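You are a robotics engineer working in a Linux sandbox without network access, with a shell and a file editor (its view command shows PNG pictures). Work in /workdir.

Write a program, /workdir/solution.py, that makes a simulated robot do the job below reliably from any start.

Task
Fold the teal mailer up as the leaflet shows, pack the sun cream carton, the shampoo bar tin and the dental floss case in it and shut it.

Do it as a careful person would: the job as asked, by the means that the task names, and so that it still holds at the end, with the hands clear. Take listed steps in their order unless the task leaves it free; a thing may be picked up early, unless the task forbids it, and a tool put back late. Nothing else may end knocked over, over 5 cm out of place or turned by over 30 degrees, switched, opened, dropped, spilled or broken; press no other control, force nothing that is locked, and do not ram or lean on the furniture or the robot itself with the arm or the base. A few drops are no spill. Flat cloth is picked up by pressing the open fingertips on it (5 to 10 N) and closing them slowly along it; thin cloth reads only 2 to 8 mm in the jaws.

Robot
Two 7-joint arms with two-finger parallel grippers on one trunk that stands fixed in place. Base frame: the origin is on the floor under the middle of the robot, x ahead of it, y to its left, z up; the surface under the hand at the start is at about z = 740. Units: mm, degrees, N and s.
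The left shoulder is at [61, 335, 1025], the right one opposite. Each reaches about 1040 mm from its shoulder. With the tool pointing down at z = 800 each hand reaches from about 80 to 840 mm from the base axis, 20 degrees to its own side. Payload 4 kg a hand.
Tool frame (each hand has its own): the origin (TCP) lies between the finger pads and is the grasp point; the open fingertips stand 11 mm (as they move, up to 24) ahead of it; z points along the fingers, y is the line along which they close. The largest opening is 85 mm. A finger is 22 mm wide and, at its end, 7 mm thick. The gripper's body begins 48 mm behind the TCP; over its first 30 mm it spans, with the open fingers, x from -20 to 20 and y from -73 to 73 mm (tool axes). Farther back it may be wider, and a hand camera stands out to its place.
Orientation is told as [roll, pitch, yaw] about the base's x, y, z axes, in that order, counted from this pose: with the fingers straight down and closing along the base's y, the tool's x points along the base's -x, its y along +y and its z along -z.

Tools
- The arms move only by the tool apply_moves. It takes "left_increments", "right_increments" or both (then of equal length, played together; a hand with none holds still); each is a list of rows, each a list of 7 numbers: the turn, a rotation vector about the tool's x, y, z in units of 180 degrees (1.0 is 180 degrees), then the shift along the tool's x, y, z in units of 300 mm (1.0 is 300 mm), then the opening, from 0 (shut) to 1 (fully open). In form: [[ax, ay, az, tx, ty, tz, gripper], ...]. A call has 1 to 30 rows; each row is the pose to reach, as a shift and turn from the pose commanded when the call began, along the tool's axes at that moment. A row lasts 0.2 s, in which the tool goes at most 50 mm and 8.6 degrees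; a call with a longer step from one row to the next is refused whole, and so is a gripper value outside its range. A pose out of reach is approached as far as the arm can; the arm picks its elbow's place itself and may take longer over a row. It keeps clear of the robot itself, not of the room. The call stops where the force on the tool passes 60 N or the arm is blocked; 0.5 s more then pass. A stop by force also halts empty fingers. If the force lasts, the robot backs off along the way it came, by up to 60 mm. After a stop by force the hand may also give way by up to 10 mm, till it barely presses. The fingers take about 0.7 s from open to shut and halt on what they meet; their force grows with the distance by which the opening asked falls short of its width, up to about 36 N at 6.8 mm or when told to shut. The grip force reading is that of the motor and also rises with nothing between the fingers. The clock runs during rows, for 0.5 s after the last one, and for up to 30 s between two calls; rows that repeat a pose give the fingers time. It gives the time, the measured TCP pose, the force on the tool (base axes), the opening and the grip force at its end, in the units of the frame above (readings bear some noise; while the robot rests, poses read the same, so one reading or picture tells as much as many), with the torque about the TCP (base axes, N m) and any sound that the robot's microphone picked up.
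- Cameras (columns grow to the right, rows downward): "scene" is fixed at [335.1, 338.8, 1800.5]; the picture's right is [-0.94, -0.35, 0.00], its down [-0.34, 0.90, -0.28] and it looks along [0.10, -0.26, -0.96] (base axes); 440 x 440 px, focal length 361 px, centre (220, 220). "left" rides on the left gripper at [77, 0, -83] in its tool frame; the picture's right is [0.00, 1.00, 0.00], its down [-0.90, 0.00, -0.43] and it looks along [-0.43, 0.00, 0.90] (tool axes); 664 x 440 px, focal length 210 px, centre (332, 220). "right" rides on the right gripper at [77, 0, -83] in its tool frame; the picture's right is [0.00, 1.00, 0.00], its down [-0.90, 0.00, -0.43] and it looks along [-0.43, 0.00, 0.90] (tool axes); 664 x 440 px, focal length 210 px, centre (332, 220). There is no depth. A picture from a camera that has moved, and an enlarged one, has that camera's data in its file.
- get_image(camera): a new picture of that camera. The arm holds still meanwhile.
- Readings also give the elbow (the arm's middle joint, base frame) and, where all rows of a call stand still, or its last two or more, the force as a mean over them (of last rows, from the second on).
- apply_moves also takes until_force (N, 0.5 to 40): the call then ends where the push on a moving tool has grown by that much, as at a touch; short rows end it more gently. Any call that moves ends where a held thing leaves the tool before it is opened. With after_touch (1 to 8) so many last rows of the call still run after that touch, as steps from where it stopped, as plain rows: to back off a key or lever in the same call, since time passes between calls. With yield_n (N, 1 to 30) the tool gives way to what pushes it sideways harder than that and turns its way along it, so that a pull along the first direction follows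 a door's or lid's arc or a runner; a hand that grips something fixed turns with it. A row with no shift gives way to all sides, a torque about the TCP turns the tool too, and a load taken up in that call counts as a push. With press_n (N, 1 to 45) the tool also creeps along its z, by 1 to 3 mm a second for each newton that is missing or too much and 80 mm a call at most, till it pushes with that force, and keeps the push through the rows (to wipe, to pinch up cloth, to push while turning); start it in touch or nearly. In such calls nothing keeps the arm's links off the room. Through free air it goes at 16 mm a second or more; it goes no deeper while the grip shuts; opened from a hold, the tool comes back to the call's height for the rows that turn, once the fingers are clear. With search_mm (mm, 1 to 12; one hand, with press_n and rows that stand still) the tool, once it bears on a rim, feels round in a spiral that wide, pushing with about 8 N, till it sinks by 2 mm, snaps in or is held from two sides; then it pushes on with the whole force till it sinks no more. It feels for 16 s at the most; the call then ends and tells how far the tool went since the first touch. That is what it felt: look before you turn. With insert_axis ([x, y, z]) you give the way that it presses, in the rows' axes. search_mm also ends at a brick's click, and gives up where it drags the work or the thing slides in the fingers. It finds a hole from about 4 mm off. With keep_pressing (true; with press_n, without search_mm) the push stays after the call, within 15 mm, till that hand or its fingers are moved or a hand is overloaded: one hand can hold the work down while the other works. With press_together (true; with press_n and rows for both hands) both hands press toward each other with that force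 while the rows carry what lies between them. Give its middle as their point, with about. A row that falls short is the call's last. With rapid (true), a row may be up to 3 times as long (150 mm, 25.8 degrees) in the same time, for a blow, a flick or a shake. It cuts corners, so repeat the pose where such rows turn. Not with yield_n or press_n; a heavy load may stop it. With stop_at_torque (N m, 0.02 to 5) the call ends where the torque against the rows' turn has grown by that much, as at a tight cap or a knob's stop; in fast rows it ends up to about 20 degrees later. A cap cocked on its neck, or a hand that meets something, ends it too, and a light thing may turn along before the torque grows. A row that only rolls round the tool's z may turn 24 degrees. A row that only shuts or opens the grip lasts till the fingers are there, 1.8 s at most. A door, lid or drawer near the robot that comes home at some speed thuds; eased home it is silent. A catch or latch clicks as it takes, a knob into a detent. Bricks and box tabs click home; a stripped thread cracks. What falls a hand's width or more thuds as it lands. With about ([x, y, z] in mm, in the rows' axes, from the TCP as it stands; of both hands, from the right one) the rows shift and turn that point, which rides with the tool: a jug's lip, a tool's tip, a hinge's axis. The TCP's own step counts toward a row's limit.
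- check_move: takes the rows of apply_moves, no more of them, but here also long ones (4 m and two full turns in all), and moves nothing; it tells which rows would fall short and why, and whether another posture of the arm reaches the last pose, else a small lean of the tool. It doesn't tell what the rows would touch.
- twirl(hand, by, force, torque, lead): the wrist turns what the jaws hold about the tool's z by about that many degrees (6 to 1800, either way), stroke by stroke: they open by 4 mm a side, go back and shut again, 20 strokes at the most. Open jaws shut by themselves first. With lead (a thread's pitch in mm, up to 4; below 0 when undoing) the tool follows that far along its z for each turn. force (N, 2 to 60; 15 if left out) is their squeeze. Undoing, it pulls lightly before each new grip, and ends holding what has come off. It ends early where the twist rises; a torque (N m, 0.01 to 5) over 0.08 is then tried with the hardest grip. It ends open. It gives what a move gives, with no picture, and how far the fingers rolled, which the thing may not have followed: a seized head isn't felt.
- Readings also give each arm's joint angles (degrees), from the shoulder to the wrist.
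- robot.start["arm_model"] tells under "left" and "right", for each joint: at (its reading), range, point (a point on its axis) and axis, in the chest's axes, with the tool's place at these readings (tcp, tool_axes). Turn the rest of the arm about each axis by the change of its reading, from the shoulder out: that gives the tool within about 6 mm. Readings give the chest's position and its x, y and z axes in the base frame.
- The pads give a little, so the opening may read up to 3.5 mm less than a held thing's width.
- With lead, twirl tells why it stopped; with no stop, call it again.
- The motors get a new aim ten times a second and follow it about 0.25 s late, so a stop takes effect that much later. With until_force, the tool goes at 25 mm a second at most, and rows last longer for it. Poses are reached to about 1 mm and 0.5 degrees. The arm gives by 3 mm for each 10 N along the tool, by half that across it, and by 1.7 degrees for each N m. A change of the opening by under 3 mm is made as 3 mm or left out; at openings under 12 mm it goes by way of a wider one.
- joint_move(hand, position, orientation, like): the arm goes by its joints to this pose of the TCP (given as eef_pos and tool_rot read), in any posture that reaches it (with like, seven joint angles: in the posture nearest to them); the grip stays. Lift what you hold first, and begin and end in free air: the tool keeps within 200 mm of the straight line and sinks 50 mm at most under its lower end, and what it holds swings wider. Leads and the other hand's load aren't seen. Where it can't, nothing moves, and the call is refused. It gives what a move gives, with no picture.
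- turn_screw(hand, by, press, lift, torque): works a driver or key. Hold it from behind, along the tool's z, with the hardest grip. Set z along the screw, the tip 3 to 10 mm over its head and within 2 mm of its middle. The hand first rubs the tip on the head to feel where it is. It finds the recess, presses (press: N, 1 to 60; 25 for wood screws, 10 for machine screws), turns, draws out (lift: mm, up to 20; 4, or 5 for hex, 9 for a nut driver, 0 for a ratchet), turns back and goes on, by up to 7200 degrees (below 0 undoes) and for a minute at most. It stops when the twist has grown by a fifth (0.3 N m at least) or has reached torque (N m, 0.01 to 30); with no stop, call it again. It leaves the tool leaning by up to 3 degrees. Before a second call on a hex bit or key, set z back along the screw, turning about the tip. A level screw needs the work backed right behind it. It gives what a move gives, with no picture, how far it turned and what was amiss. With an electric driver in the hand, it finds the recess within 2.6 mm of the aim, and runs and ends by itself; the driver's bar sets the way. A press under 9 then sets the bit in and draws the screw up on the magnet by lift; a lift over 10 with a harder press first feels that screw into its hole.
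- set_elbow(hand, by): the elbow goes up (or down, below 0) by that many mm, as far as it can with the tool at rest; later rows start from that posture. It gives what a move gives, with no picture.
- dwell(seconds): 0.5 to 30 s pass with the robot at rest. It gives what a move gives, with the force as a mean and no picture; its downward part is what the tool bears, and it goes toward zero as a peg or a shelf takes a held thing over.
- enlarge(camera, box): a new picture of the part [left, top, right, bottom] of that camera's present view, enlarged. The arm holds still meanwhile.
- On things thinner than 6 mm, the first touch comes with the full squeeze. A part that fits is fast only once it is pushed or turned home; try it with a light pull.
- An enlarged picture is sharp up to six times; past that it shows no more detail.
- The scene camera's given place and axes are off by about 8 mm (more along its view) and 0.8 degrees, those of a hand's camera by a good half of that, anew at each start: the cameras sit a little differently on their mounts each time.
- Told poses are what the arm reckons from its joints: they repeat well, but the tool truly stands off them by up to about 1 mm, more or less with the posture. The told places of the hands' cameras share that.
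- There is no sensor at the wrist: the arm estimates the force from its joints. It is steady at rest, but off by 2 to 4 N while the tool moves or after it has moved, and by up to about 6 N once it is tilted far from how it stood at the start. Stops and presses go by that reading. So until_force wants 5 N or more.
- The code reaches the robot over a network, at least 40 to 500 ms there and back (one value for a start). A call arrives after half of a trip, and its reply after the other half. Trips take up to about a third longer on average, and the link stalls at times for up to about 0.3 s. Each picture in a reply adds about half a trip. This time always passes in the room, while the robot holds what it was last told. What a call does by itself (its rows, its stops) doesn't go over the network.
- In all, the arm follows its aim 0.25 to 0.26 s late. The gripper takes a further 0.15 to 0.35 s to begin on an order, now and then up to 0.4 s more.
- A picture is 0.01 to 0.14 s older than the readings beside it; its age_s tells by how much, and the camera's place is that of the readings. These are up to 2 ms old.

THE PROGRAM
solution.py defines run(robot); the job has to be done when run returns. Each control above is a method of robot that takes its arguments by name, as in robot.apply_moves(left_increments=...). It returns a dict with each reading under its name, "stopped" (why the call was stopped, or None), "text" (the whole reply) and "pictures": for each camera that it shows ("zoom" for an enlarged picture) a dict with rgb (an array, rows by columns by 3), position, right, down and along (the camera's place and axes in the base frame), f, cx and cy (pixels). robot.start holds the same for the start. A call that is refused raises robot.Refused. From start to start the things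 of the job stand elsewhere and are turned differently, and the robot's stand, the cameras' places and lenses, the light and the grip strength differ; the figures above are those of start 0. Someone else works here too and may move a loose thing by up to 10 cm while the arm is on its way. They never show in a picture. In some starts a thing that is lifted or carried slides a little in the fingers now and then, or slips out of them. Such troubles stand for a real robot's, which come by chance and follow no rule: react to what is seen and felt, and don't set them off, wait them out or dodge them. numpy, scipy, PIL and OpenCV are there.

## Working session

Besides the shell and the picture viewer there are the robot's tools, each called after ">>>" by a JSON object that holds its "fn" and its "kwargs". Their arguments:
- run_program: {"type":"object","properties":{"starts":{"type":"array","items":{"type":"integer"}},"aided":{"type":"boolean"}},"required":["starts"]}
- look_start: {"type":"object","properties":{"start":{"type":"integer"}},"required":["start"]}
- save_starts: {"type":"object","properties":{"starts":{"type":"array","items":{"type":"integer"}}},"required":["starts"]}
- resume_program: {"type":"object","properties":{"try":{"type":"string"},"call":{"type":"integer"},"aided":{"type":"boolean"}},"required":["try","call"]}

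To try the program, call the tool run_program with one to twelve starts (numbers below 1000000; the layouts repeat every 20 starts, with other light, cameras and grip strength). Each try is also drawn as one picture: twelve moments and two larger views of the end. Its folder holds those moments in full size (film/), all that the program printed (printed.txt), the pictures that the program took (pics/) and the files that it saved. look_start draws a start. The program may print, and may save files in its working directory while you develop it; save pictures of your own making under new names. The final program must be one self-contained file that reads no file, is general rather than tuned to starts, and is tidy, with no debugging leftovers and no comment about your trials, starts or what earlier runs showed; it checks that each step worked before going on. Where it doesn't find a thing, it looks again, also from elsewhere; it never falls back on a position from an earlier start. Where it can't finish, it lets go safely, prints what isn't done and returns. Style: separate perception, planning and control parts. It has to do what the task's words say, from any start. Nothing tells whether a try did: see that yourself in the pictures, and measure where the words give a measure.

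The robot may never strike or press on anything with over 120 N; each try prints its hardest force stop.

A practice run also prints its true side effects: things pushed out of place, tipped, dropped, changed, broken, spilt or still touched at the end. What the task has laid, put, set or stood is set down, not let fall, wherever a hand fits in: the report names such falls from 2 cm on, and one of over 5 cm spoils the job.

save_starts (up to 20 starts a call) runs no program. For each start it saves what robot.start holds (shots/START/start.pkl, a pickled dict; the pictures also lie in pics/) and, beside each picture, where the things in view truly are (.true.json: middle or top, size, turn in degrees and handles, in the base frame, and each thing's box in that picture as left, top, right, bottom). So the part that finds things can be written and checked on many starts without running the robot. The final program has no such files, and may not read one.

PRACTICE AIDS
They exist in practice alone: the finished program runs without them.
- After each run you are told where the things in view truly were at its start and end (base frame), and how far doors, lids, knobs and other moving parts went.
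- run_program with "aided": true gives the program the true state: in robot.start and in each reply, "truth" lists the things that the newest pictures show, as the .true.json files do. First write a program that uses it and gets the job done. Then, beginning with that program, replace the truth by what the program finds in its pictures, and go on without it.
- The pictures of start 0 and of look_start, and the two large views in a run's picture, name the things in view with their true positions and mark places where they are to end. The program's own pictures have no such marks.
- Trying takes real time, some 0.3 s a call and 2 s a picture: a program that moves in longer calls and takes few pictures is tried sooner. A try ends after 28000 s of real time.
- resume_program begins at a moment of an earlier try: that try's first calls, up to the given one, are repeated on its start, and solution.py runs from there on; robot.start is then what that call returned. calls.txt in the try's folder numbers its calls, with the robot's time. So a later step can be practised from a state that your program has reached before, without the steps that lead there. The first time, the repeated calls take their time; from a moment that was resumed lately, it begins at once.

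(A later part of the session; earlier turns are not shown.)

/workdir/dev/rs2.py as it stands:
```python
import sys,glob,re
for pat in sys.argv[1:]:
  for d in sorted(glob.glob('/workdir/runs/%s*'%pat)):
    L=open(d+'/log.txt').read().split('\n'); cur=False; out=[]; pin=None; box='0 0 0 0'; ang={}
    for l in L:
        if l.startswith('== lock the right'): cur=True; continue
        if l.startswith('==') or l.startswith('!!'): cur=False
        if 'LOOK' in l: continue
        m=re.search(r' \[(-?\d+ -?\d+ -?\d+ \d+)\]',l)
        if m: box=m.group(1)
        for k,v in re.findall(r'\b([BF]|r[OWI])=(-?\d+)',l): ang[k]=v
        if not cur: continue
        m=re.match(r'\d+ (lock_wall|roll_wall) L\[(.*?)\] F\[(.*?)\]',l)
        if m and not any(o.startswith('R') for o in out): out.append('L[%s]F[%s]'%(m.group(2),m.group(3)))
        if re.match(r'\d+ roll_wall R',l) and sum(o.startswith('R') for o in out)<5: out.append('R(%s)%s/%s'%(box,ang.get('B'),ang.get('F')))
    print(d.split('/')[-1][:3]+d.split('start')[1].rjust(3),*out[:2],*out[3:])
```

>>> {"fn": "run_program", "kwargs": {"starts": [42,43,44,45,46,47,48,49,50,51], "aided": true}}

```text
start 42: the program ran to its end; ended at 664 s after 302 calls; force stops 0; side effects: none; picture: runs/064_start42/film.png
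truly, at the start (base frame, mm): teal mailer middle [430.0, 208.0, 741.0], turned -113.0 degrees; sun cream carton middle [575.0, -291.0, 756.0], turned 4.0 degrees; teal mailer inside top [434.0, 207.0, 743.0], turned -113.0 degrees; shampoo bar tin middle [561.0, -211.0, 755.0], turned -7.0 degrees; dental floss case middle [580.0, -125.0, 754.0], turned 7.0 degrees; teal mailer back wall middle [525.0, 168.0, 741.0], turned to -0.0 degrees (shut 90.0, open 0.0); teal mailer right outer wall middle [374.0, 75.0, 741.0], turned to 0.0 degrees (shut 90.0, open 0.0); teal mailer right back ear middle [471.0, 44.0, 741.0], turned to 0.0 degrees (shut 90.0, open 0.0); teal mailer front wall middle [335.0, 248.0, 741.0], turned to 0.0 degrees (shut 90.0, open 0.0); teal mailer right wall top middle [358.0, 38.0, 741.0], turned to 0.0 degrees (shut 90.0, open 0.0); teal mailer right front ear middle [284.0, 123.0, 741.0], turned to -0.0 degrees (shut 90.0, open 0.0); toiletry board middle [573.0, -206.0, 745.0], turned 1.0 degrees; teal mailer right inner wall middle [343.0, 2.0, 741.0], turned to 0.0 degrees (shut 90.0, open 0.0); teal mailer lid middle [618.0, 129.0, 741.0], turned to 0.0 degrees (shut 90.0, open 0.0); teal mailer left outer wall middle [486.0, 342.0, 741.0], turned to 0.0 degrees (shut 90.0, open 0.0); teal mailer left back ear middle [576.0, 293.0, 741.0], turned to 0.0 degrees (shut 90.0, open 0.0)
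truly, at the end (base frame, mm): teal mailer front wall middle [453.0, 76.0, 778.0], turned to 89.3 degrees (shut 90.0, open 0.0); teal mailer back wall middle [453.0, 208.0, 778.0], turned to 91.0 degrees (shut 90.0, open 0.0); toiletry board middle [573.0, -206.0, 745.0], turned 1.0 degrees; teal mailer lid middle [453.0, 143.0, 812.0], turned to 91.0 degrees (shut 90.0, open 0.0); teal mailer left wall top middle [348.0, 143.0, 814.0], turned to 91.0 degrees (shut 90.0, open 0.0); teal mailer right wall top middle [558.0, 143.0, 815.0], turned to 89.6 degrees (shut 90.0, open 0.0); teal mailer left lid wing middle [355.0, 143.0, 785.0], turned to 89.2 degrees (shut 90.0, open 0.0); teal mailer left inner wall middle [351.0, 143.0, 778.0], turned to 88.4 degrees (shut 90.0, open 0.0); teal mailer right inner wall middle [554.0, 143.0, 779.0], turned to 89.9 degrees (shut 90.0, open 0.0); teal mailer left outer wall middle [344.0, 143.0, 778.0], turned to 89.6 degrees (shut 90.0, open 0.0); teal mailer right outer wall middle [561.0, 143.0, 778.0], turned to 89.6 degrees (shut 90.0, open 0.0)
truly, parts that move: teal mailer back wall turns from 90 (shut) to 0 (open) degrees: -0 at the start, -0 to 138.8 on the way, 91 at the end; teal mailer right outer wall turns from 90 (shut) to 0 (open) degrees: 0 at the start, -0.8 to 90.3 on the way, 89.6 at the end; teal mailer right back ear turns from 90 (shut) to 0 (open) degrees: 0 at the start, -0.9 to 158.8 on the way, 89.6 at the end; teal mailer front wall turns from 90 (shut) to 0 (open) degrees: 0 at the start, 0 to 141.2 on the way, 89.3 at the end; teal mailer right wall top turns from 90 (shut) to 0 (open) degrees: 0 at the start, 0 to 98.5 on the way, 89.6 at the end; teal mailer right front ear turns from 90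 (shut) to 0 (open) degrees: -0 at the start, -12.7 to 160.2 on the way, 89.6 at the end; teal mailer right inner wall turns from 90 (shut) to 0 (open) degrees: 0 at the start, 0 to 109.1 on the way, 89.9 at the end; teal mailer lid turns from 90 (shut) to 0 (open) degrees: 0 at the start, -41.8 to 91 on the way, 91 at the end
Could not pack the shampoo bar tin: the fingers missed it
The mailer is folded, packed and shut.

start 43: the program ran to its end; ended at 666 s after 303 calls; force stops 0; side effects: none; picture: runs/064_start43/film.png
truly, at the start (base frame, mm): teal mailer middle [399.0, 183.0, 741.0], turned -119.0 degrees; sun cream carton middle [351.0, -182.0, 756.0], turned -88.0 degrees; teal mailer inside top [402.0, 181.0, 743.0], turned -119.0 degrees; shampoo bar tin middle [431.0, -170.0, 755.0], turned -99.0 degrees; dental floss case middle [516.0, -191.0, 754.0], turned -85.0 degrees; teal mailer left back ear middle [553.0, 252.0, 741.0], turned to 0.0 degrees (shut 90.0, open 0.0); teal mailer back wall middle [489.0, 133.0, 741.0], turned to -0.0 degrees (shut 90.0, open 0.0); teal mailer left outer wall middle [469.0, 310.0, 741.0], turned to 0.0 degrees (shut 90.0, open 0.0); teal mailer left wall top middle [489.0, 344.0, 741.0], turned to 0.0 degrees (shut 90.0, open 0.0); teal mailer left lid wing middle [639.0, 192.0, 741.0], turned to 0.0 degrees (shut 90.0, open 0.0); toiletry board middle [436.0, -183.0, 745.0], turned -91.0 degrees; teal mailer left inner wall middle [508.0, 379.0, 741.0], turned to 0.0 degrees (shut 90.0, open 0.0); teal mailer lid middle [578.0, 84.0, 741.0], turned to 0.0 degrees (shut 90.0, open 0.0); teal mailer left front ear middle [375.0, 350.0, 741.0], turned to -0.0 degrees (shut 90.0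, open 0.0); teal mailer front wall middle [309.0, 233.0, 741.0], turned to 0.0 degrees (shut 90.0, open 0.0); teal mailer right back ear middle [422.0, 15.0, 741.0], turned to 0.0 degrees (shut 90.0, open 0.0)
truly, at the end (base frame, mm): toiletry board middle [436.0, -183.0, 745.0], turned -91.0 degrees; teal mailer back wall middle [451.0, 207.0, 778.0], turned to 91.0 degrees (shut 90.0, open 0.0); teal mailer front wall middle [450.0, 74.0, 778.0], turned to 89.3 degrees (shut 90.0, open 0.0); teal mailer lid middle [450.0, 141.0, 812.0], turned to 91.0 degrees (shut 90.0, open 0.0); teal mailer left wall top middle [345.0, 142.0, 814.0], turned to 91.5 degrees (shut 90.0, open 0.0); teal mailer right wall top middle [555.0, 140.0, 815.0], turned to 89.6 degrees (shut 90.0, open 0.0); teal mailer left lid wing middle [353.0, 142.0, 785.0], turned to 90.1 degrees (shut 90.0, open 0.0); teal mailer left inner wall middle [349.0, 142.0, 778.0], turned to 87.9 degrees (shut 90.0, open 0.0); teal mailer right inner wall middle [551.0, 140.0, 779.0], turned to 89.8 degrees (shut 90.0, open 0.0); teal mailer left outer wall middle [342.0, 142.0, 778.0], turned to 89.6 degrees (shut 90.0, open 0.0); teal mailer right outer wall middle [559.0, 140.0, 778.0], turned to 89.6 degrees (shut 90.0, open 0.0)
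truly, parts that move: teal mailer left back ear turns from 90 (shut) to 0 (open) degrees: 0 at the start, -8.9 to 160.3 on the way, 89.6 at the end; teal mailer back wall turns from 90 (shut) to 0 (open) degrees: -0 at the start, -0 to 140.3 on the way, 91 at the end; teal mailer left outer wall turns from 90 (shut) to 0 (open) degrees: 0 at the start, 0 to 90.3 on the way, 89.6 at the end; teal mailer left wall top turns from 90 (shut) to 0 (open) degrees: 0 at the start, 0 to 98.8 on the way, 91.5 at the end; teal mailer left lid wing turns from 90 (shut) to 0 (open) degrees: 0 at the start, -1.4 to 164.8 on the way, 90.1 at the end; teal mailer left inner wall turns from 90 (shut) to 0 (open) degrees: 0 at the start, 0 to 108.2 on the way, 87.9 at the end; teal mailer lid turns from 90 (shut) to 0 (open) degrees: 0 at the start, -43.7 to 91 on the way, 91 at the end; teal mailer left front ear turns from 90 (shut) to 0 (open) degrees: -0 at the start, -14.2 to 159.5 on the way, 89.6 at the end
Could not pack the dental floss case: the fingers missed it
The mailer is folded, packed and shut.

start 44: the program ran to its end; ended at 558 s after 287 calls; force stops 0; side effects: none; picture: runs/064_start44/film.png
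truly, at the start (base frame, mm): teal mailer middle [474.0, 240.0, 741.0], turned -61.0 degrees; sun cream carton middle [429.0, -153.0, 756.0], turned -86.0 degrees; teal mailer inside top [477.0, 242.0, 743.0], turned -61.0 degrees; shampoo bar tin middle [508.0, -140.0, 755.0], turned -97.0 degrees; dental floss case middle [594.0, -159.0, 754.0], turned -83.0 degrees; teal mailer back wall middle [564.0, 289.0, 741.0], turned to -0.0 degrees (shut 90.0, open 0.0); teal mailer right outer wall middle [543.0, 113.0, 741.0], turned to 0.0 degrees (shut 90.0, open 0.0); teal mailer front wall middle [384.0, 191.0, 741.0], turned to 0.0 degrees (shut 90.0, open 0.0); teal mailer right back ear middle [628.0, 170.0, 741.0], turned to 0.0 degrees (shut 90.0, open 0.0); toiletry board middle [514.0, -152.0, 745.0], turned -89.0 degrees; teal mailer right front ear middle [449.0, 73.0, 741.0], turned to -0.0 degrees (shut 90.0, open 0.0); teal mailer right wall top middle [562.0, 78.0, 741.0], turned to 0.0 degrees (shut 90.0, open 0.0); teal mailer left outer wall middle [404.0, 367.0, 741.0], turned to 0.0 degrees (shut 90.0, open 0.0); teal mailer left back ear middle [498.0, 407.0, 741.0], turned to 0.0 degrees (shut 90.0, open 0.0); teal mailer right inner wall middle [581.0, 43.0, 741.0], turned to 0.0 degrees (shut 90.0, open 0.0); teal mailer lid middle [653.0, 338.0, 741.0], turned to 0.0 degrees (shut 90.0, open 0.0)
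truly, at the end (base frame, mm): toiletry board middle [514.0, -152.0, 745.0], turned -89.0 degrees; teal mailer front wall middle [448.0, 73.0, 778.0], turned to 89.3 degrees (shut 90.0, open 0.0); teal mailer back wall middle [449.0, 206.0, 778.0], turned to 91.0 degrees (shut 90.0, open 0.0); teal mailer lid middle [448.0, 140.0, 812.0], turned to 91.0 degrees (shut 90.0, open 0.0); teal mailer right wall top middle [553.0, 139.0, 815.0], turned to 89.9 degrees (shut 90.0, open 0.0); teal mailer left wall top middle [343.0, 140.0, 814.0], turned to 91.7 degrees (shut 90.0, open 0.0); teal mailer left lid wing middle [351.0, 141.0, 785.0], turned to 89.3 degrees (shut 90.0, open 0.0); teal mailer right inner wall middle [550.0, 139.0, 779.0], turned to 89.6 degrees (shut 90.0, open 0.0); teal mailer left inner wall middle [347.0, 140.0, 778.0], turned to 87.8 degrees (shut 90.0, open 0.0); teal mailer right outer wall middle [557.0, 139.0, 778.0], turned to 89.6 degrees (shut 90.0, open 0.0); teal mailer left outer wall middle [340.0, 140.0, 778.0], turned to 89.6 degrees (shut 90.0, open 0.0)
truly, parts that move: teal mailer back wall turns from 90 (shut) to 0 (open) degrees: -0 at the start, -0 to 139.9 on the way, 91 at the end; teal mailer right outer wall turns from 90 (shut) to 0 (open) degrees: 0 at the start, -0.9 to 90.3 on the way, 89.6 at the end; teal mailer front wall turns from 90 (shut) to 0 (open) degrees: 0 at the start, 0 to 139.1 on the way, 89.3 at the end; teal mailer right back ear turns from 90 (shut) to 0 (open) degrees: 0 at the start, -0.9 to 161.4 on the way, 89.6 at the end; teal mailer right front ear turns from 90 (shut) to 0 (open) degrees: -0 at the start, -8.4 to 159.9 on the way, 89.6 at the end; teal mailer right wall top turns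 from 90 (shut) to 0 (open) degrees: 0 at the start, 0 to 98.2 on the way, 89.9 at the end; teal mailer left outer wall turns from 90 (shut) to 0 (open) degrees: 0 at the start, 0 to 90.3 on the way, 89.6 at the end; teal mailer left back ear turns from 90 (shut) to 0 (open) degrees: 0 at the start, -8.1 to 161.7 on the way, 89.6 at the end
The mailer is folded, packed and shut.

start 45: the program ran to its end; ended at 602 s after 288 calls; force stops 0; side effects: none; picture: runs/064_start45/film.png
truly, at the start (base frame, mm): teal mailer middle [402.0, 168.0, 741.0], turned -120.0 degrees; sun cream carton middle [422.0, -209.0, 756.0], turned -83.0 degrees; teal mailer inside top [406.0, 166.0, 743.0], turned -120.0 degrees; shampoo bar tin middle [501.0, -191.0, 755.0], turned -94.0 degrees; dental floss case middle [587.0, -205.0, 754.0], turned -80.0 degrees; toiletry board middle [507.0, -203.0, 745.0], turned -86.0 degrees; teal mailer back wall middle [491.0, 117.0, 741.0], turned to -0.0 degrees (shut 90.0, open 0.0); teal mailer right lid wing middle [518.0, -42.0, 741.0], turned to 0.0 degrees (shut 90.0, open 0.0); teal mailer right back ear middle [423.0, 0.0, 741.0], turned to 0.0 degrees (shut 90.0, open 0.0); teal mailer right outer wall middle [330.0, 43.0, 741.0], turned to 0.0 degrees (shut 90.0, open 0.0); teal mailer lid middle [579.0, 66.0, 741.0], turned to 0.0 degrees (shut 90.0, open 0.0); teal mailer front wall middle [313.0, 219.0, 741.0], turned to 0.0 degrees (shut 90.0, open 0.0); teal mailer left back ear middle [558.0, 235.0, 741.0], turned to 0.0 degrees (shut 90.0, open 0.0); teal mailer left outer wall middle [474.0, 294.0, 741.0], turned to 0.0 degrees (shut 90.0, open 0.0); teal mailer right wall top middle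 [310.0, 8.0, 741.0], turned to 0.0 degrees (shut 90.0, open 0.0); teal mailer right front ear middle [247.0, 102.0, 741.0], turned to -0.0 degrees (shut 90.0, open 0.0)
truly, at the end (base frame, mm): toiletry board middle [507.0, -203.0, 745.0], turned -86.0 degrees; teal mailer front wall middle [449.0, 74.0, 778.0], turned to 89.3 degrees (shut 90.0, open 0.0); teal mailer back wall middle [447.0, 207.0, 778.0], turned to 91.0 degrees (shut 90.0, open 0.0); teal mailer lid middle [448.0, 142.0, 812.0], turned to 91.0 degrees (shut 90.0, open 0.0); teal mailer left wall top middle [343.0, 140.0, 814.0], turned to 91.8 degrees (shut 90.0, open 0.0); teal mailer right wall top middle [553.0, 143.0, 815.0], turned to 89.8 degrees (shut 90.0, open 0.0); teal mailer left inner wall middle [346.0, 140.0, 778.0], turned to 87.7 degrees (shut 90.0, open 0.0); teal mailer right inner wall middle [549.0, 143.0, 779.0], turned to 89.6 degrees (shut 90.0, open 0.0); teal mailer left outer wall middle [339.0, 140.0, 778.0], turned to 89.6 degrees (shut 90.0, open 0.0); teal mailer right outer wall middle [556.0, 143.0, 778.0], turned to 89.6 degrees (shut 90.0, open 0.0)
truly, parts that move: teal mailer back wall turns from 90 (shut) to 0 (open) degrees: -0 at the start, -0 to 138.1 on the way, 91 at the end; teal mailer right lid wing turns from 90 (shut) to 0 (open) degrees: 0 at the start, 0 to 165.5 on the way, 89.2 at the end; teal mailer right back ear turns from 90 (shut) to 0 (open) degrees: 0 at the start, -0.9 to 159.5 on the way, 89.6 at the end; teal mailer right outer wall turns from 90 (shut) to 0 (open) degrees: 0 at the start, -0.7 to 90.3 on the way, 89.6 at the end; teal mailer lid turns from 90 (shut) to 0 (open) degrees: 0 at the start, -40.2 to 91 on the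 way, 91 at the end; teal mailer front wall turns from 90 (shut) to 0 (open) degrees: 0 at the start, 0 to 141.2 on the way, 89.3 at the end; teal mailer left back ear turns from 90 (shut) to 0 (open) degrees: 0 at the start, -5.2 to 160.3 on the way, 89.6 at the end; teal mailer left outer wall turns from 90 (shut) to 0 (open) degrees: 0 at the start, -0.1 to 90.3 on the way, 89.6 at the end
The mailer is folded, packed and shut.

start 46: the program ran to its end; ended at 567 s after 289 calls; force stops 0; side effects: none; picture: runs/064_start46/film.png
truly, at the start (base frame, mm): teal mailer middle [366.0, 186.0, 741.0], turned -75.0 degrees; sun cream carton middle [348.0, -212.0, 756.0], turned -95.0 degrees; teal mailer inside top [370.0, 187.0, 743.0], turned -75.0 degrees; shampoo bar tin middle [429.0, -212.0, 755.0], turned -106.0 degrees; dental floss case middle [510.0, -243.0, 754.0], turned -92.0 degrees; teal mailer back wall middle [466.0, 213.0, 741.0], turned to -0.0 degrees (shut 90.0, open 0.0); toiletry board middle [432.0, -224.0, 745.0], turned -98.0 degrees; teal mailer lid middle [563.0, 239.0, 741.0], turned to 0.0 degrees (shut 90.0, open 0.0); teal mailer right back ear middle [499.0, 82.0, 741.0], turned to 0.0 degrees (shut 90.0, open 0.0); teal mailer left back ear middle [429.0, 343.0, 741.0], turned to 0.0 degrees (shut 90.0, open 0.0); teal mailer right lid wing middle [596.0, 119.0, 741.0], turned to 0.0 degrees (shut 90.0, open 0.0); teal mailer left lid wing middle [532.0, 359.0, 741.0], turned to 0.0 degrees (shut 90.0, open 0.0); teal mailer tuck flap middle [658.0, 264.0, 741.0], turned to -0.0 degrees (shut 90.0, open 0.0); teal mailer right outer wall middle [403.0, 46.0, 741.0], turned to 0.0 degrees (shut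 90.0, open 0.0); teal mailer left outer wall middle [328.0, 326.0, 741.0], turned to 0.0 degrees (shut 90.0, open 0.0); teal mailer right wall top middle [414.0, 7.0, 741.0], turned to 0.0 degrees (shut 90.0, open 0.0)
truly, at the end (base frame, mm): toiletry board middle [432.0, -224.0, 745.0], turned -98.0 degrees; teal mailer front wall middle [449.0, 73.0, 778.0], turned to 89.3 degrees (shut 90.0, open 0.0); teal mailer back wall middle [447.0, 206.0, 778.0], turned to 91.0 degrees (shut 90.0, open 0.0); teal mailer tuck flap middle [449.0, 76.0, 777.0], turned to 88.7 degrees (shut 90.0, open 0.0); teal mailer lid middle [448.0, 140.0, 812.0], turned to 91.0 degrees (shut 90.0, open 0.0); teal mailer right wall top middle [553.0, 141.0, 815.0], turned to 89.4 degrees (shut 90.0, open 0.0); teal mailer left wall top middle [343.0, 139.0, 814.0], turned to 91.4 degrees (shut 90.0, open 0.0); teal mailer left lid wing middle [351.0, 139.0, 785.0], turned to 89.9 degrees (shut 90.0, open 0.0); teal mailer right inner wall middle [549.0, 141.0, 779.0], turned to 90.0 degrees (shut 90.0, open 0.0); teal mailer left inner wall middle [346.0, 139.0, 778.0], turned to 88.0 degrees (shut 90.0, open 0.0); teal mailer right outer wall middle [556.0, 141.0, 778.0], turned to 89.6 degrees (shut 90.0, open 0.0); teal mailer left outer wall middle [339.0, 138.0, 778.0], turned to 89.6 degrees (shut 90.0, open 0.0)
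truly, parts that move: teal mailer back wall turns from 90 (shut) to 0 (open) degrees: -0 at the start, -0 to 139.3 on the way, 91 at the end; teal mailer lid turns from 90 (shut) to 0 (open) degrees: 0 at the start, -42.1 to 91 on the way, 91 at the end; teal mailer right back ear turns from 90 (shut) to 0 (open) degrees: 0 at the start, -0.8 to 160.8 on the way, 89.6 at the end; teal mailer left back ear turns from 90 (shut) to 0 (open) degrees: 0 at the start, -6.8 to 159.5 on the way, 89.6 at the end; teal mailer right lid wing turns from 90 (shut) to 0 (open) degrees: 0 at the start, 0 to 165.1 on the way, 89.2 at the end; teal mailer left lid wing turns from 90 (shut) to 0 (open) degrees: 0 at the start, -0.7 to 166.8 on the way, 89.9 at the end; teal mailer tuck flap turns from 90 (shut) to 0 (open) degrees: -0 at the start, -0 to 111.2 on the way, 88.7 at the end; teal mailer right outer wall turns from 90 (shut) to 0 (open) degrees: 0 at the start, -1.2 to 90.3 on the way, 89.6 at the end
The mailer is folded, packed and shut.

start 47: the program ran to its end; ended at 559 s after 289 calls; force stops 0; side effects: none; picture: runs/064_start47/film.png
truly, at the start (base frame, mm): teal mailer middle [402.0, 225.0, 741.0], turned -113.0 degrees; sun cream carton middle [345.0, -215.0, 756.0], turned -77.0 degrees; teal mailer inside top [405.0, 224.0, 743.0], turned -113.0 degrees; shampoo bar tin middle [422.0, -189.0, 755.0], turned -88.0 degrees; dental floss case middle [509.0, -195.0, 754.0], turned -74.0 degrees; teal mailer back wall middle [496.0, 185.0, 741.0], turned to -0.0 degrees (shut 90.0, open 0.0); teal mailer left back ear middle [548.0, 310.0, 741.0], turned to 0.0 degrees (shut 90.0, open 0.0); toiletry board middle [429.0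, -200.0, 745.0], turned -80.0 degrees; teal mailer lid middle [590.0, 145.0, 741.0], turned to 0.0 degrees (shut 90.0, open 0.0); teal mailer left outer wall middle [458.0, 359.0, 741.0], turned to 0.0 degrees (shut 90.0, open 0.0); teal mailer left lid wing middle [639.0, 259.0, 741.0], turned to 0.0 degrees (shut 90.0, open 0.0); teal mailer left wall top middle [474.0, 395.0, 741.0], turned to 0.0 degrees (shut 90.0, open 0.0); teal mailer right back ear middle [442.0, 61.0, 741.0], turned to 0.0 degrees (shut 90.0, open 0.0); teal mailer front wall middle [307.0, 266.0, 741.0], turned to 0.0 degrees (shut 90.0, open 0.0); teal mailer right outer wall middle [345.0, 92.0, 741.0], turned to 0.0 degrees (shut 90.0, open 0.0); teal mailer right lid wing middle [541.0, 30.0, 741.0], turned to 0.0 degrees (shut 90.0, open 0.0)
truly, at the end (base frame, mm): toiletry board middle [429.0, -200.0, 745.0], turned -80.0 degrees; teal mailer back wall middle [449.0, 208.0, 778.0], turned to 90.9 degrees (shut 90.0, open 0.0); teal mailer front wall middle [449.0, 75.0, 778.0], turned to 89.3 degrees (shut 90.0, open 0.0); teal mailer lid middle [449.0, 142.0, 812.0], turned to 91.1 degrees (shut 90.0, open 0.0); teal mailer right wall top middle [554.0, 142.0, 815.0], turned to 90.1 degrees (shut 90.0, open 0.0); teal mailer left wall top middle [344.0, 142.0, 814.0], turned to 91.3 degrees (shut 90.0, open 0.0); teal mailer left lid wing middle [352.0, 143.0, 785.0], turned to 89.2 degrees (shut 90.0, open 0.0); teal mailer right inner wall middle [551.0, 142.0, 779.0], turned to 89.4 degrees (shut 90.0, open 0.0); teal mailer left inner wall middle [348.0, 142.0, 778.0], turned to 88.1 degrees (shut 90.0, open 0.0); teal mailer right outer wall middle [558.0, 142.0, 778.0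], turned to 89.6 degrees (shut 90.0, open 0.0); teal mailer left outer wall middle [341.0, 142.0, 778.0], turned to 89.6 degrees (shut 90.0, open 0.0)
truly, parts that move: teal mailer back wall turns from 90 (shut) to 0 (open) degrees: -0 at the start, -0.7 to 137.6 on the way, 90.9 at the end; teal mailer left back ear turns from 90 (shut) to 0 (open) degrees: 0 at the start, -4.5 to 160.6 on the way, 89.6 at the end; teal mailer lid turns from 90 (shut) to 0 (open) degrees: 0 at the start, -39.9 to 91.1 on the way, 91.1 at the end; teal mailer left outer wall turns from 90 (shut) to 0 (open) degrees: 0 at the start, -0.1 to 90.3 on the way, 89.6 at the end; teal mailer left lid wing turns from 90 (shut) to 0 (open) degrees: 0 at the start, 0 to 165.5 on the way, 89.2 at the end; teal mailer left wall top turns from 90 (shut) to 0 (open) degrees: 0 at the start, 0 to 99 on the way, 91.3 at the end; teal mailer right back ear turns from 90 (shut) to 0 (open) degrees: 0 at the start, -0.9 to 159.1 on the way, 89.6 at the end; teal mailer front wall turns from 90 (shut) to 0 (open) degrees: 0 at the start, 0 to 141.4 on the way, 89.3 at the end
The mailer is folded, packed and shut.

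start 48: the program ran to its end; ended at 564 s after 321 calls; force stops 0; side effects: none; picture: runs/064_start48/film.png
truly, at the start (base frame, mm): teal mailer middle [448.0, 260.0, 741.0], turned -91.0 degrees; sun cream carton middle [404.0, -118.0, 756.0], turned -88.0 degrees; teal mailer inside top [452.0, 260.0, 743.0], turned -91.0 degrees; shampoo bar tin middle [485.0, -107.0, 755.0], turned -99.0 degrees; dental floss case middle [569.0, -129.0, 754.0], turned -85.0 degrees; toiletry board middle [489.0, -119.0, 745.0], turned -91.0 degrees; teal mailer right inner wall middle [445.0, 36.0, 741.0], turned to 0.0 degrees (shut 90.0, open 0.0); teal mailer back wall middle [551.0, 258.0, 741.0], turned to -0.0 degrees (shut 90.0, open 0.0); teal mailer left outer wall middle [451.0, 405.0, 741.0], turned to 0.0 degrees (shut 90.0, open 0.0); teal mailer front wall middle [346.0, 261.0, 741.0], turned to 0.0 degrees (shut 90.0, open 0.0); teal mailer left back ear middle [552.0, 393.0, 741.0], turned to 0.0 degrees (shut 90.0, open 0.0); teal mailer left front ear middle [349.0, 396.0, 741.0], turned to -0.0 degrees (shut 90.0, open 0.0); teal mailer left wall top middle [451.0, 445.0, 741.0], turned to 0.0 degrees (shut 90.0, open 0.0); teal mailer right wall top middle [445.0, 75.0, 741.0], turned to 0.0 degrees (shut 90.0, open 0.0); teal mailer right outer wall middle [446.0, 115.0, 741.0], turned to 0.0 degrees (shut 90.0, open 0.0); teal mailer left inner wall middle [452.0, 484.0, 741.0], turned to 0.0 degrees (shut 90.0, open 0.0)
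truly, at the end (base frame, mm): toiletry board middle [489.0, -119.0, 745.0], turned -91.0 degrees; teal mailer front wall middle [447.0, 73.0, 778.0], turned to 89.3 degrees (shut 90.0, open 0.0); teal mailer back wall middle [445.0, 205.0, 778.0], turned to 91.0 degrees (shut 90.0, open 0.0); teal mailer lid middle [446.0, 140.0, 812.0], turned to 91.0 degrees (shut 90.0, open 0.0); teal mailer right wall top middle [552.0, 141.0, 814.0], turned to 90.6 degrees (shut 90.0, open 0.0); teal mailer left wall top middle [341.0, 138.0, 814.0], turned to 92.6 degrees (shut 90.0, open 0.0); teal mailer left lid wing middle [349.0, 139.0, 785.0], turned to 89.2 degrees (shut 90.0, open 0.0); teal mailer right inner wall middle [548.0, 141.0, 778.0], turned to 88.8 degrees (shut 90.0, open 0.0); teal mailer left inner wall middle [345.0, 138.0, 778.0], turned to 86.9 degrees (shut 90.0, open 0.0); teal mailer right outer wall middle [555.0, 141.0, 778.0], turned to 89.6 degrees (shut 90.0, open 0.0); teal mailer left outer wall middle [338.0, 138.0, 778.0], turned to 89.6 degrees (shut 90.0, open 0.0)
truly, parts that move: teal mailer right inner wall turns from 90 (shut) to 0 (open) degrees: 0 at the start, 0 to 109.6 on the way, 88.8 at the end; teal mailer back wall turns from 90 (shut) to 0 (open) degrees: -0 at the start, -0 to 139.1 on the way, 91 at the end; teal mailer left outer wall turns from 90 (shut) to 0 (open) degrees: 0 at the start, -0.1 to 90.3 on the way, 89.6 at the end; teal mailer front wall turns from 90 (shut) to 0 (open) degrees: 0 at the start, 0 to 140 on the way, 89.3 at the end; teal mailer left back ear turns from 90 (shut) to 0 (open) degrees: 0 at the start, -6.8 to 158.8 on the way, 89.6 at the end; teal mailer left front ear turns from 90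 (shut) to 0 (open) degrees: -0 at the start, -10.2 to 162.6 on the way, 89.6 at the end; teal mailer left wall top turns from 90 (shut) to 0 (open) degrees: 0 at the start, 0 to 99.6 on the way, 92.6 at the end; teal mailer right wall top turns from 90 (shut) to 0 (open) degrees: 0 at the start, 0 to 99.2 on the way, 90.6 at the end
Could not lock the left wall: something is caught in the left fingers
Could not pack the shampoo bar tin: the fingers missed it
The mailer is folded, packed and shut.

start 49: the program ran to its end; ended at 554 s after 309 calls; force stops 0; side effects: none; picture: runs/064_start49/film.png
truly, at the start (base frame, mm): teal mailer middle [448.0, 204.0, 741.0], turned -73.0 degrees; sun cream carton middle [586.0, -154.0, 756.0], turned 96.0 degrees; teal mailer inside top [452.0, 205.0, 743.0], turned -73.0 degrees; shampoo bar tin middle [507.0, -169.0, 755.0], turned 85.0 degrees; dental floss case middle [421.0, -153.0, 754.0], turned 99.0 degrees; toiletry board middle [501.0, -158.0, 745.0], turned 93.0 degrees; teal mailer back wall middle [547.0, 234.0, 741.0], turned to -0.0 degrees (shut 90.0, open 0.0); teal mailer right back ear middle [585.0, 105.0, 741.0], turned to 0.0 degrees (shut 90.0, open 0.0); teal mailer right inner wall middle [515.0, -10.0, 741.0], turned to 0.0 degrees (shut 90.0, open 0.0); teal mailer right outer wall middle [491.0, 65.0, 741.0], turned to 0.0 degrees (shut 90.0, open 0.0); teal mailer lid middle [643.0, 264.0, 741.0], turned to 0.0 degrees (shut 90.0, open 0.0); teal mailer front wall middle [350.0, 173.0, 741.0], turned to 0.0 degrees (shut 90.0, open 0.0); teal mailer right wall top middle [503.0, 27.0, 741.0], turned to 0.0 degrees (shut 90.0, open 0.0); teal mailer left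 back ear middle [505.0, 363.0, 741.0], turned to 0.0 degrees (shut 90.0, open 0.0); teal mailer right lid wing middle [681.0, 146.0, 741.0], turned to 0.0 degrees (shut 90.0, open 0.0); teal mailer right front ear middle [391.0, 45.0, 741.0], turned to -0.0 degrees (shut 90.0, open 0.0)
truly, at the end (base frame, mm): toiletry board middle [501.0, -158.0, 745.0], turned 93.0 degrees; teal mailer back wall middle [447.0, 204.0, 778.0], turned to 91.0 degrees (shut 90.0, open 0.0); teal mailer front wall middle [447.0, 71.0, 778.0], turned to 89.3 degrees (shut 90.0, open 0.0); teal mailer lid middle [447.0, 139.0, 812.0], turned to 91.0 degrees (shut 90.0, open 0.0); teal mailer left wall top middle [342.0, 139.0, 814.0], turned to 91.6 degrees (shut 90.0, open 0.0); teal mailer right wall top middle [552.0, 138.0, 815.0], turned to 88.9 degrees (shut 90.0, open 0.0); teal mailer left lid wing middle [350.0, 139.0, 785.0], turned to 89.2 degrees (shut 90.0, open 0.0); teal mailer left inner wall middle [346.0, 139.0, 778.0], turned to 87.8 degrees (shut 90.0, open 0.0); teal mailer right inner wall middle [548.0, 138.0, 779.0], turned to 90.5 degrees (shut 90.0, open 0.0); teal mailer left outer wall middle [339.0, 139.0, 778.0], turned to 89.6 degrees (shut 90.0, open 0.0); teal mailer right outer wall middle [556.0, 138.0, 778.0], turned to 89.6 degrees (shut 90.0, open 0.0)
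truly, parts that move: teal mailer back wall turns from 90 (shut) to 0 (open) degrees: -0 at the start, -0 to 139.2 on the way, 91 at the end; teal mailer right back ear turns from 90 (shut) to 0 (open) degrees: 0 at the start, -0.8 to 160 on the way, 89.6 at the end; teal mailer right inner wall turns from 90 (shut) to 0 (open) degrees: 0 at the start, 0 to 110.1 on the way, 90.5 at the end; teal mailer right outer wall turns from 90 (shut) to 0 (open) degrees: 0 at the start, -0.2 to 90.3 on the way, 89.6 at the end; teal mailer lid turns from 90 (shut) to 0 (open) degrees: 0 at the start, -42.8 to 91 on the way, 91 at the end; teal mailer front wall turns from 90 (shut) to 0 (open) degrees: 0 at the start, 0 to 139.7 on the way, 89.3 at the end; teal mailer right wall top turns from 90 (shut) to 0 (open) degrees: 0 at the start, 0 to 98.5 on the way, 88.9 at the end; teal mailer left back ear turns from 90 (shut) to 0 (open) degrees: 0 at the start, -6.8 to 160.3 on the way, 89.6 at the end
Could not pack the sun cream carton: the fingers missed it
The mailer is folded, packed and shut.

start 50: the program ran to its end; ended at 624 s after 294 calls; force stops 0; side effects: none; picture: runs/064_start50/film.png
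truly, at the start (base frame, mm): teal mailer middle [441.0, 236.0, 741.0], turned -111.0 degrees; sun cream carton middle [588.0, -230.0, 756.0], turned 89.0 degrees; teal mailer inside top [445.0, 235.0, 743.0], turned -111.0 degrees; shampoo bar tin middle [507.0, -236.0, 755.0], turned 78.0 degrees; dental floss case middle [424.0, -210.0, 754.0], turned 92.0 degrees; teal mailer back wall middle [537.0, 199.0, 741.0], turned to -0.0 degrees (shut 90.0, open 0.0); teal mailer left back ear middle [584.0, 326.0, 741.0], turned to 0.0 degrees (shut 90.0, open 0.0); teal mailer left outer wall middle [493.0, 372.0, 741.0], turned to 0.0 degrees (shut 90.0, open 0.0); teal mailer lid middle [632.0, 163.0, 741.0], turned to 0.0 degrees (shut 90.0, open 0.0); toiletry board middle [503.0, -224.0, 745.0], turned 86.0 degrees; teal mailer right back ear middle [488.0, 74.0, 741.0], turned to 0.0 degrees (shut 90.0, open 0.0); teal mailer front wall middle [345.0, 273.0, 741.0], turned to 0.0 degrees (shut 90.0, open 0.0); teal mailer right outer wall middle [389.0, 101.0, 741.0], turned to 0.0 degrees (shut 90.0, open 0.0); teal mailer left wall top middle [507.0, 409.0, 741.0], turned to 0.0 degrees (shut 90.0, open 0.0); teal mailer left lid wing middle [677.0, 279.0, 741.0], turned to 0.0 degrees (shut 90.0, open 0.0); teal mailer left front ear middle [394.0, 399.0, 741.0], turned to -0.0 degrees (shut 90.0, open 0.0)
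truly, at the end (base frame, mm): toiletry board middle [503.0, -224.0, 745.0], turned 86.0 degrees; teal mailer front wall middle [449.0, 73.0, 778.0], turned to 89.3 degrees (shut 90.0, open 0.0); teal mailer back wall middle [448.0, 206.0, 778.0], turned to 91.0 degrees (shut 90.0, open 0.0); teal mailer lid middle [449.0, 140.0, 812.0], turned to 91.0 degrees (shut 90.0, open 0.0); teal mailer right wall top middle [554.0, 141.0, 815.0], turned to 89.2 degrees (shut 90.0, open 0.0); teal mailer left wall top middle [343.0, 139.0, 814.0], turned to 91.2 degrees (shut 90.0, open 0.0); teal mailer right inner wall middle [550.0, 141.0, 779.0], turned to 90.2 degrees (shut 90.0, open 0.0); teal mailer left inner wall middle [347.0, 139.0, 778.0], turned to 88.2 degrees (shut 90.0, open 0.0); teal mailer right outer wall middle [557.0, 141.0, 778.0], turned to 89.6 degrees (shut 90.0, open 0.0); teal mailer left outer wall middle [340.0, 139.0, 778.0], turned to 89.6 degrees (shut 90.0, open 0.0)
truly, parts that move: teal mailer back wall turns from 90 (shut) to 0 (open) degrees: -0 at the start, -0 to 140.8 on the way, 91 at the end; teal mailer left back ear turns from 90 (shut) to 0 (open) degrees: 0 at the start, -10 to 160.3 on the way, 89.6 at the end; teal mailer left outer wall turns from 90 (shut) to 0 (open) degrees: 0 at the start, 0 to 90.3 on the way, 89.6 at the end; teal mailer lid turns from 90 (shut) to 0 (open) degrees: 0 at the start, -43.9 to 91 on the way, 91 at the end; teal mailer right back ear turns from 90 (shut) to 0 (open) degrees: 0 at the start, -0.6 to 159.2 on the way, 89.6 at the end; teal mailer front wall turns from 90 (shut) to 0 (open) degrees: 0 at the start, 0 to 141.6 on the way, 89.3 at the end; teal mailer right outer wall turns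 from 90 (shut) to 0 (open) degrees: 0 at the start, -1.6 to 90.3 on the way, 89.6 at the end; teal mailer left wall top turns from 90 (shut) to 0 (open) degrees: 0 at the start, 0 to 99.6 on the way, 91.2 at the end
The mailer is folded, packed and shut.

start 51: the program ran to its end; ended at 537 s after 301 calls; force stops 0; side effects: none; picture: runs/064_start51/film.png
truly, at the start (base frame, mm): teal mailer middle [432.0, 229.0, 741.0], turned -75.0 degrees; sun cream carton middle [429.0, -205.0, 756.0], turned -80.0 degrees; teal mailer inside top [435.0, 230.0, 743.0], turned -75.0 degrees; shampoo bar tin middle [507.0, -184.0, 755.0], turned -91.0 degrees; dental floss case middle [594.0, -194.0, 754.0], turned -77.0 degrees; teal mailer back wall middle [531.0, 255.0, 741.0], turned to -0.0 degrees (shut 90.0, open 0.0); teal mailer right back ear middle [564.0, 124.0, 741.0], turned to 0.0 degrees (shut 90.0, open 0.0); teal mailer right outer wall middle [468.0, 89.0, 741.0], turned to 0.0 degrees (shut 90.0, open 0.0); teal mailer lid middle [629.0, 281.0, 741.0], turned to -0.0 degrees (shut 90.0, open 0.0); teal mailer left back ear middle [496.0, 385.0, 741.0], turned to 0.0 degrees (shut 90.0, open 0.0); teal mailer front wall middle [332.0, 203.0, 741.0], turned to 0.0 degrees (shut 90.0, open 0.0); teal mailer right wall top middle [479.0, 50.0, 741.0], turned to 0.0 degrees (shut 90.0, open 0.0); teal mailer left outer wall middle [395.0, 369.0, 741.0], turned to 0.0 degrees (shut 90.0, open 0.0); teal mailer right lid wing middle [662.0, 160.0, 741.0], turned to 0.0 degrees (shut 90.0, open 0.0); teal mailer right front ear middle [368.0, 72.0, 741.0], turned to -0.0 degrees (shut 90.0, open 0.0); teal mailer left lid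 wing middle [598.0, 401.0, 741.0], turned to 0.0 degrees (shut 90.0, open 0.0)
truly, at the end (base frame, mm): toiletry board middle [513.0, -195.0, 745.0], turned -83.0 degrees; teal mailer front wall middle [450.0, 71.0, 778.0], turned to 89.3 degrees (shut 90.0, open 0.0); teal mailer back wall middle [448.0, 204.0, 778.0], turned to 91.0 degrees (shut 90.0, open 0.0); teal mailer tuck flap middle [450.0, 74.0, 777.0], turned to 88.7 degrees (shut 90.0, open 0.0); teal mailer lid middle [449.0, 138.0, 812.0], turned to 91.0 degrees (shut 90.0, open 0.0); teal mailer left wall top middle [344.0, 137.0, 814.0], turned to 91.2 degrees (shut 90.0, open 0.0); teal mailer right wall top middle [554.0, 139.0, 815.0], turned to 89.2 degrees (shut 90.0, open 0.0); teal mailer left inner wall middle [348.0, 137.0, 778.0], turned to 88.2 degrees (shut 90.0, open 0.0); teal mailer right inner wall middle [550.0, 139.0, 779.0], turned to 90.2 degrees (shut 90.0, open 0.0); teal mailer left outer wall middle [341.0, 137.0, 778.0], turned to 89.6 degrees (shut 90.0, open 0.0); teal mailer right outer wall middle [558.0, 139.0, 778.0], turned to 89.6 degrees (shut 90.0, open 0.0)
truly, parts that move: teal mailer back wall turns from 90 (shut) to 0 (open) degrees: -0 at the start, -0 to 138.7 on the way, 91 at the end; teal mailer right back ear turns from 90 (shut) to 0 (open) degrees: 0 at the start, -0.7 to 159.8 on the way, 89.6 at the end; teal mailer right outer wall turns from 90 (shut) to 0 (open) degrees: 0 at the start, -0.8 to 90.3 on the way, 89.6 at the end; teal mailer lid turns from 90 (shut) to 0 (open) degrees: -0 at the start, -41.7 to 91 on the way, 91 at the end; teal mailer left back ear turns from 90 (shut) to 0 (open) degrees: 0 at the start, -6.2 to 161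 on the way, 89.6 at the end; teal mailer front wall turns from 90 (shut) to 0 (open) degrees: 0 at the start, 0 to 139.3 on the way, 89.3 at the end; teal mailer right wall top turns from 90 (shut) to 0 (open) degrees: 0 at the start, 0 to 98.8 on the way, 89.2 at the end; teal mailer left outer wall turns from 90 (shut) to 0 (open) degrees: 0 at the start, 0 to 90.3 on the way, 89.6 at the end
Could not pack the sun cream carton: the fingers missed it
The mailer is folded, packed and shut.
```

```bash
cd /workdir/dev; ./sm 064; python3 rs2.py 064; W=190 ./lg 064_start48 "roll_wall L|!!|LOOK.*lO" | head -40
```

```text
064_start42: t=662 B=91 rO=90 rBE=90 F=89 rW=90 rFE=90 rI=90 L=91 lO=90 lBE=90 lI=88 lW=91 lFE=90 rG=89 lG=89 T=89 sun c[5 -39 13] shamp[-14 27 12] denta[38 24 11]
!! Could not pack the shampoo bar tin: the fingers missed it
!! The mailer is folded, packed and shut.
064_start43: t=665 lBE=90 B=91 lO=90 lW=92 lG=90 lI=88 L=91 lFE=90 F=89 rBE=90 rG=91 T=89 rI=90 rW=90 rO=90 rFE=90 sun c[7 -40 13] shamp[-15 27 12] denta[41 23 11]
!! Could not pack the dental floss case: the fingers missed it
!! The mailer is folded, packed and shut.
064_start44: t=557 B=91 rO=90 F=89 rBE=90 rFE=90 rW=90 lO=90 lBE=90 rI=90 L=91 lI=88 lW=92 lG=89 lFE=90 rG=89 T=89 sun c[4 -38 13] shamp[-16 28 12] denta[41 25 11]
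!! The mailer is folded, packed and shut.
064_start45: t=601 B=91 rG=89 rBE=90 rO=90 L=91 F=89 lBE=90 lO=90 rW=90 rFE=90 lI=88 lW=92 lFE=90 T=89 rI=90 lG=89 sun c[5 -37 13] shamp[-18 28 12] denta[37 26 11]
!! The mailer is folded, packed and shut.
064_start46: t=566 B=91 L=91 rBE=90 lBE=90 rG=89 lG=90 T=89 rO=90 lO=90 rW=89 lI=88 lW=91 rI=90 lFE=90 rFE=90 F=89 sun c[3 -40 13] shamp[-21 27 12] denta[37 23 11]
!! The mailer is folded, packed and shut.
064_start47: t=558 B=91 lBE=90 L=91 lO=90 lG=89 lW=91 rBE=90 F=89 rO=90 rG=89 lI=88 lFE=90 rI=89 rW=90 rFE=90 T=88 sun c[4 -40 13] shamp[-20 27 12] denta[36 24 11]
!! The mailer is folded, packed and shut.
064_start48: t=564 rI=89 B=91 lO=90 F=89 lBE=90 lFE=90 lW=93 rW=91 rO=90 lI=87 lG=89 L=91 rBE=90 rFE=90 rG=89 T=89 sun c[4 -41 13] shamp[-19 27 12] denta[34 25 11]
!! Could not lock the left wall: something is caught in the left fingers
!! Could not pack the shampoo bar tin: the fingers missed it
!! The mailer is folded, packed and shut.
064_start49: t=554 B=91 rBE=90 rI=90 rO=90 L=91 F=89 rW=89 lBE=90 rG=89 rFE=90 lI=88 lW=92 lO=90 lG=89 lFE=90 T=89 sun c[3 -42 13] shamp[-19 27 12] denta[34 23 11]
!! Could not pack the sun cream carton: the fingers missed it
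!! The mailer is folded, packed and shut.
064_start50: t=622 B=91 lBE=90 lO=90 L=91 rBE=90 F=89 rO=90 lW=91 lG=89 lFE=90 lI=88 rI=90 rW=89 rG=91 rFE=90 T=89 sun c[4 -39 13] shamp[-18 26 12] denta[37 23 11]
!! The mailer is folded, packed and shut.
064_start51: t=536 B=91 rBE=90 rO=90 L=91 lBE=90 F=89 rW=89 lO=90 rG=89 rFE=90 lG=89 lI=88 lW=91 lFE=90 rI=90 T=89 sun c[4 -38 13] shamp[-20 27 12] denta[38 23 11]
!! Could not pack the sun cream carton: the fingers missed it
!! The mailer is folded, packed and shut.
064 42 L[26 107 85]F[0 1 -1] L[-1 107 71]F[0 0 6] R(-1 -1 0 0)89/90 R(0 3 0 0)89/90 R(0 3 0 0)89/90 R(0 2 0 0)89/90
064 43 L[26 106 85]F[0 1 1] L[-1 107 71]F[-2 0 5] R(0 0 1 0)89/90 R(-1 2 0 0)89/90 R(-1 2 0 0)89/90 R(-1 1 0 0)89/90
064 44 L[26 105 85]F[-2 -1 -1] L[0 106 71]F[-2 0 4] R(0 0 0 0)89/90 R(1 2 0 0)89/90 R(1 2 0 0)89/90 R(1 2 0 0)89/90
064 45 L[26 107 83]F[1 0 1] L[0 107 70]F[0 -1 7] R(0 1 0 0)89/90 R(0 1 0 1)89/90 R(0 2 0 0)89/90 R(0 2 0 0)89/90
064 46 L[27 108 85]F[0 0 0] L[2 108 71]F[0 0 6] R(2 -1 0 0)88/89 R(1 -1 0 1)88/89 R(2 0 0 0)88/89 R(2 0 0 0)88/89
064 47 L[25 106 84]F[0 1 -2] L[0 107 71]F[3 -2 2] R(-1 -1 0 0)87/90 R(0 1 0 0)87/90 R(0 2 0 0)87/90 R(0 2 0 0)87/90
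064 48 L[27 107 84]F[0 -1 1] L[2 107 71]F[1 0 5] R(0 0 0 0)88/90 R(0 1 0 1)88/90 R(0 1 0 0)88/90 R(0 1 0 0)88/90
064 49 L[27 106 85]F[-1 0 0] L[1 106 71]F[3 0 6] R(0 2 -1 0)88/90 R(0 2 -1 1)88/90 R(0 2 -1 0)88/90 R(0 2 -1 0)88/90
064 50 L[27 106 84]F[-1 -1 0] L[0 106 71]F[2 0 4] R(3 -1 0 0)88/89 R(3 0 0 1)88/89 R(3 1 0 0)88/89 R(3 1 0 0)88/89
064 51 L[28 106 85]F[-2 -1 0] L[2 106 71]F[0 1 5] R(1 -2 0 0)88/89 R(0 -2 0 1)88/89 R(1 -1 0 0)88/89 R(1 -1 0 0)88/89
## 064_start48
142 LOOK fit_ 1: s0.94 err[-0.8 -0.6 -0.0] lO=38/86 lW=2/5 lI=1/1 rBE=84/90 0.2s
143 roll_wall L[-7 217 57] F[-1 1 1] w0 lO=38 lW=1 bf?/90.2 z67.4 w0.0 [1 2 0 0]  
144 roll_wall L[-8 114 125] F[-1 1 1] w0 lO=87 lBE=89 lFE=89 lW=4 lI=4 bf?/90.2 [1 1 0 0]  
145 roll_wall L[-7 98 100] F[0 1 2] w56 lO=90 lW=33 lI=13 bf?/90.2 [1 1 -1 0]  
146 roll_wall L[-7 86 49] F[1 1 3] w49 lW=100 lI=17 bf?/90.1 z69.8 w49.3 [1 1 0 0]  
147 roll_wall L[-7 92 9] F[0 -1 2] w39 lI=56 bf88.4/90.1 z31.3 w38.9 [1 2 0 0]  
148 roll_wall L[-7 97 9] F[0 -1 1] w30 lW=98 lI=65 bf?/90.1 z32.1 w29.6  
149 roll_wall L[-7 103 10] F[-2 -2 7] w20 lW=77 lI=94 bf?/90.1 z34.1 w20.0 [1 3 0 0]  
!! Could not lock the left wall: something is caught in the left fingers
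161 LOOK fit_ 2: s0.91 err[-0.9 -1.1 -0.1] lBE=84/90 lO=90/90 lW=54/80 lI=59/99 rBE=84/90 0.2s
164 roll_wall L[-8 148 53] F[-1 1 1] w59 bf?/90.1 z61.1 w59.2  
165 roll_wall L[-9 91 79] F[-1 0 2] w59 bf?/90.2 z93.6 w59.2  
166 roll_wall L[-9 86 49] F[0 0 0] w49 bf?/90.1 z69.2 w48.7  
167 roll_wall L[-9 92 10] F[0 -1 0] w38 bf?/90.1 z32.1 w38.0  
168 roll_wall L[-9 97 9] F[0 0 0] w25 bf?/90.1 z32.9 w25.2 [0 0 0 0]  
169 roll_wall L[-9 104 8] F[0 2 0] w10 bf?/90.1 z32.2 w9.6 [1 -1 -1 0]  
170 roll_wall L[-9 104 8] F[0 0 -1] w16 lW=82 bf?/90.1 z32.1 w16.5 [0 1 0 0]  
171 roll_wall L[-9 105 8] F[0 2 0] w10 bf?/90.1 z32.1 w9.9 [0 0 0 0]  
172 roll_wall L[-9 105 4] F[-1 0 3] w10 e22 lW=91 lI=89 bf?/90.1 z27.8 w10.4  stopped in row 12 (left hand): the force on the tool changed by as much as 
173 roll_wall L[-8 104 8] F[0 0 -1] w42 bf?/90.1 z30.3 w42.0 [0 1 0 0]  
174 roll_wall L[-7 103 6] F[-1 -1 3] w42 e22 lW=94 lI=86 bf?/90.1 z27.9 w42.0  stopped in row 12 (left hand): the force on the tool changed by as much as 
175 roll_wall L[-9 106 100] F[0 0 1] w42 bf?/90.1  
177 LOOK fit_ 1: s0.94 err[0.5 -1.8 0.1] B=90/89 lBE=84/90 lO=93/90 lW=90/94 lI=90/86 rBE=84/90 0.2s
!! Could not pack the shampoo bar tin: the fingers missed it
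!! The mailer is folded, packed and shut.
```

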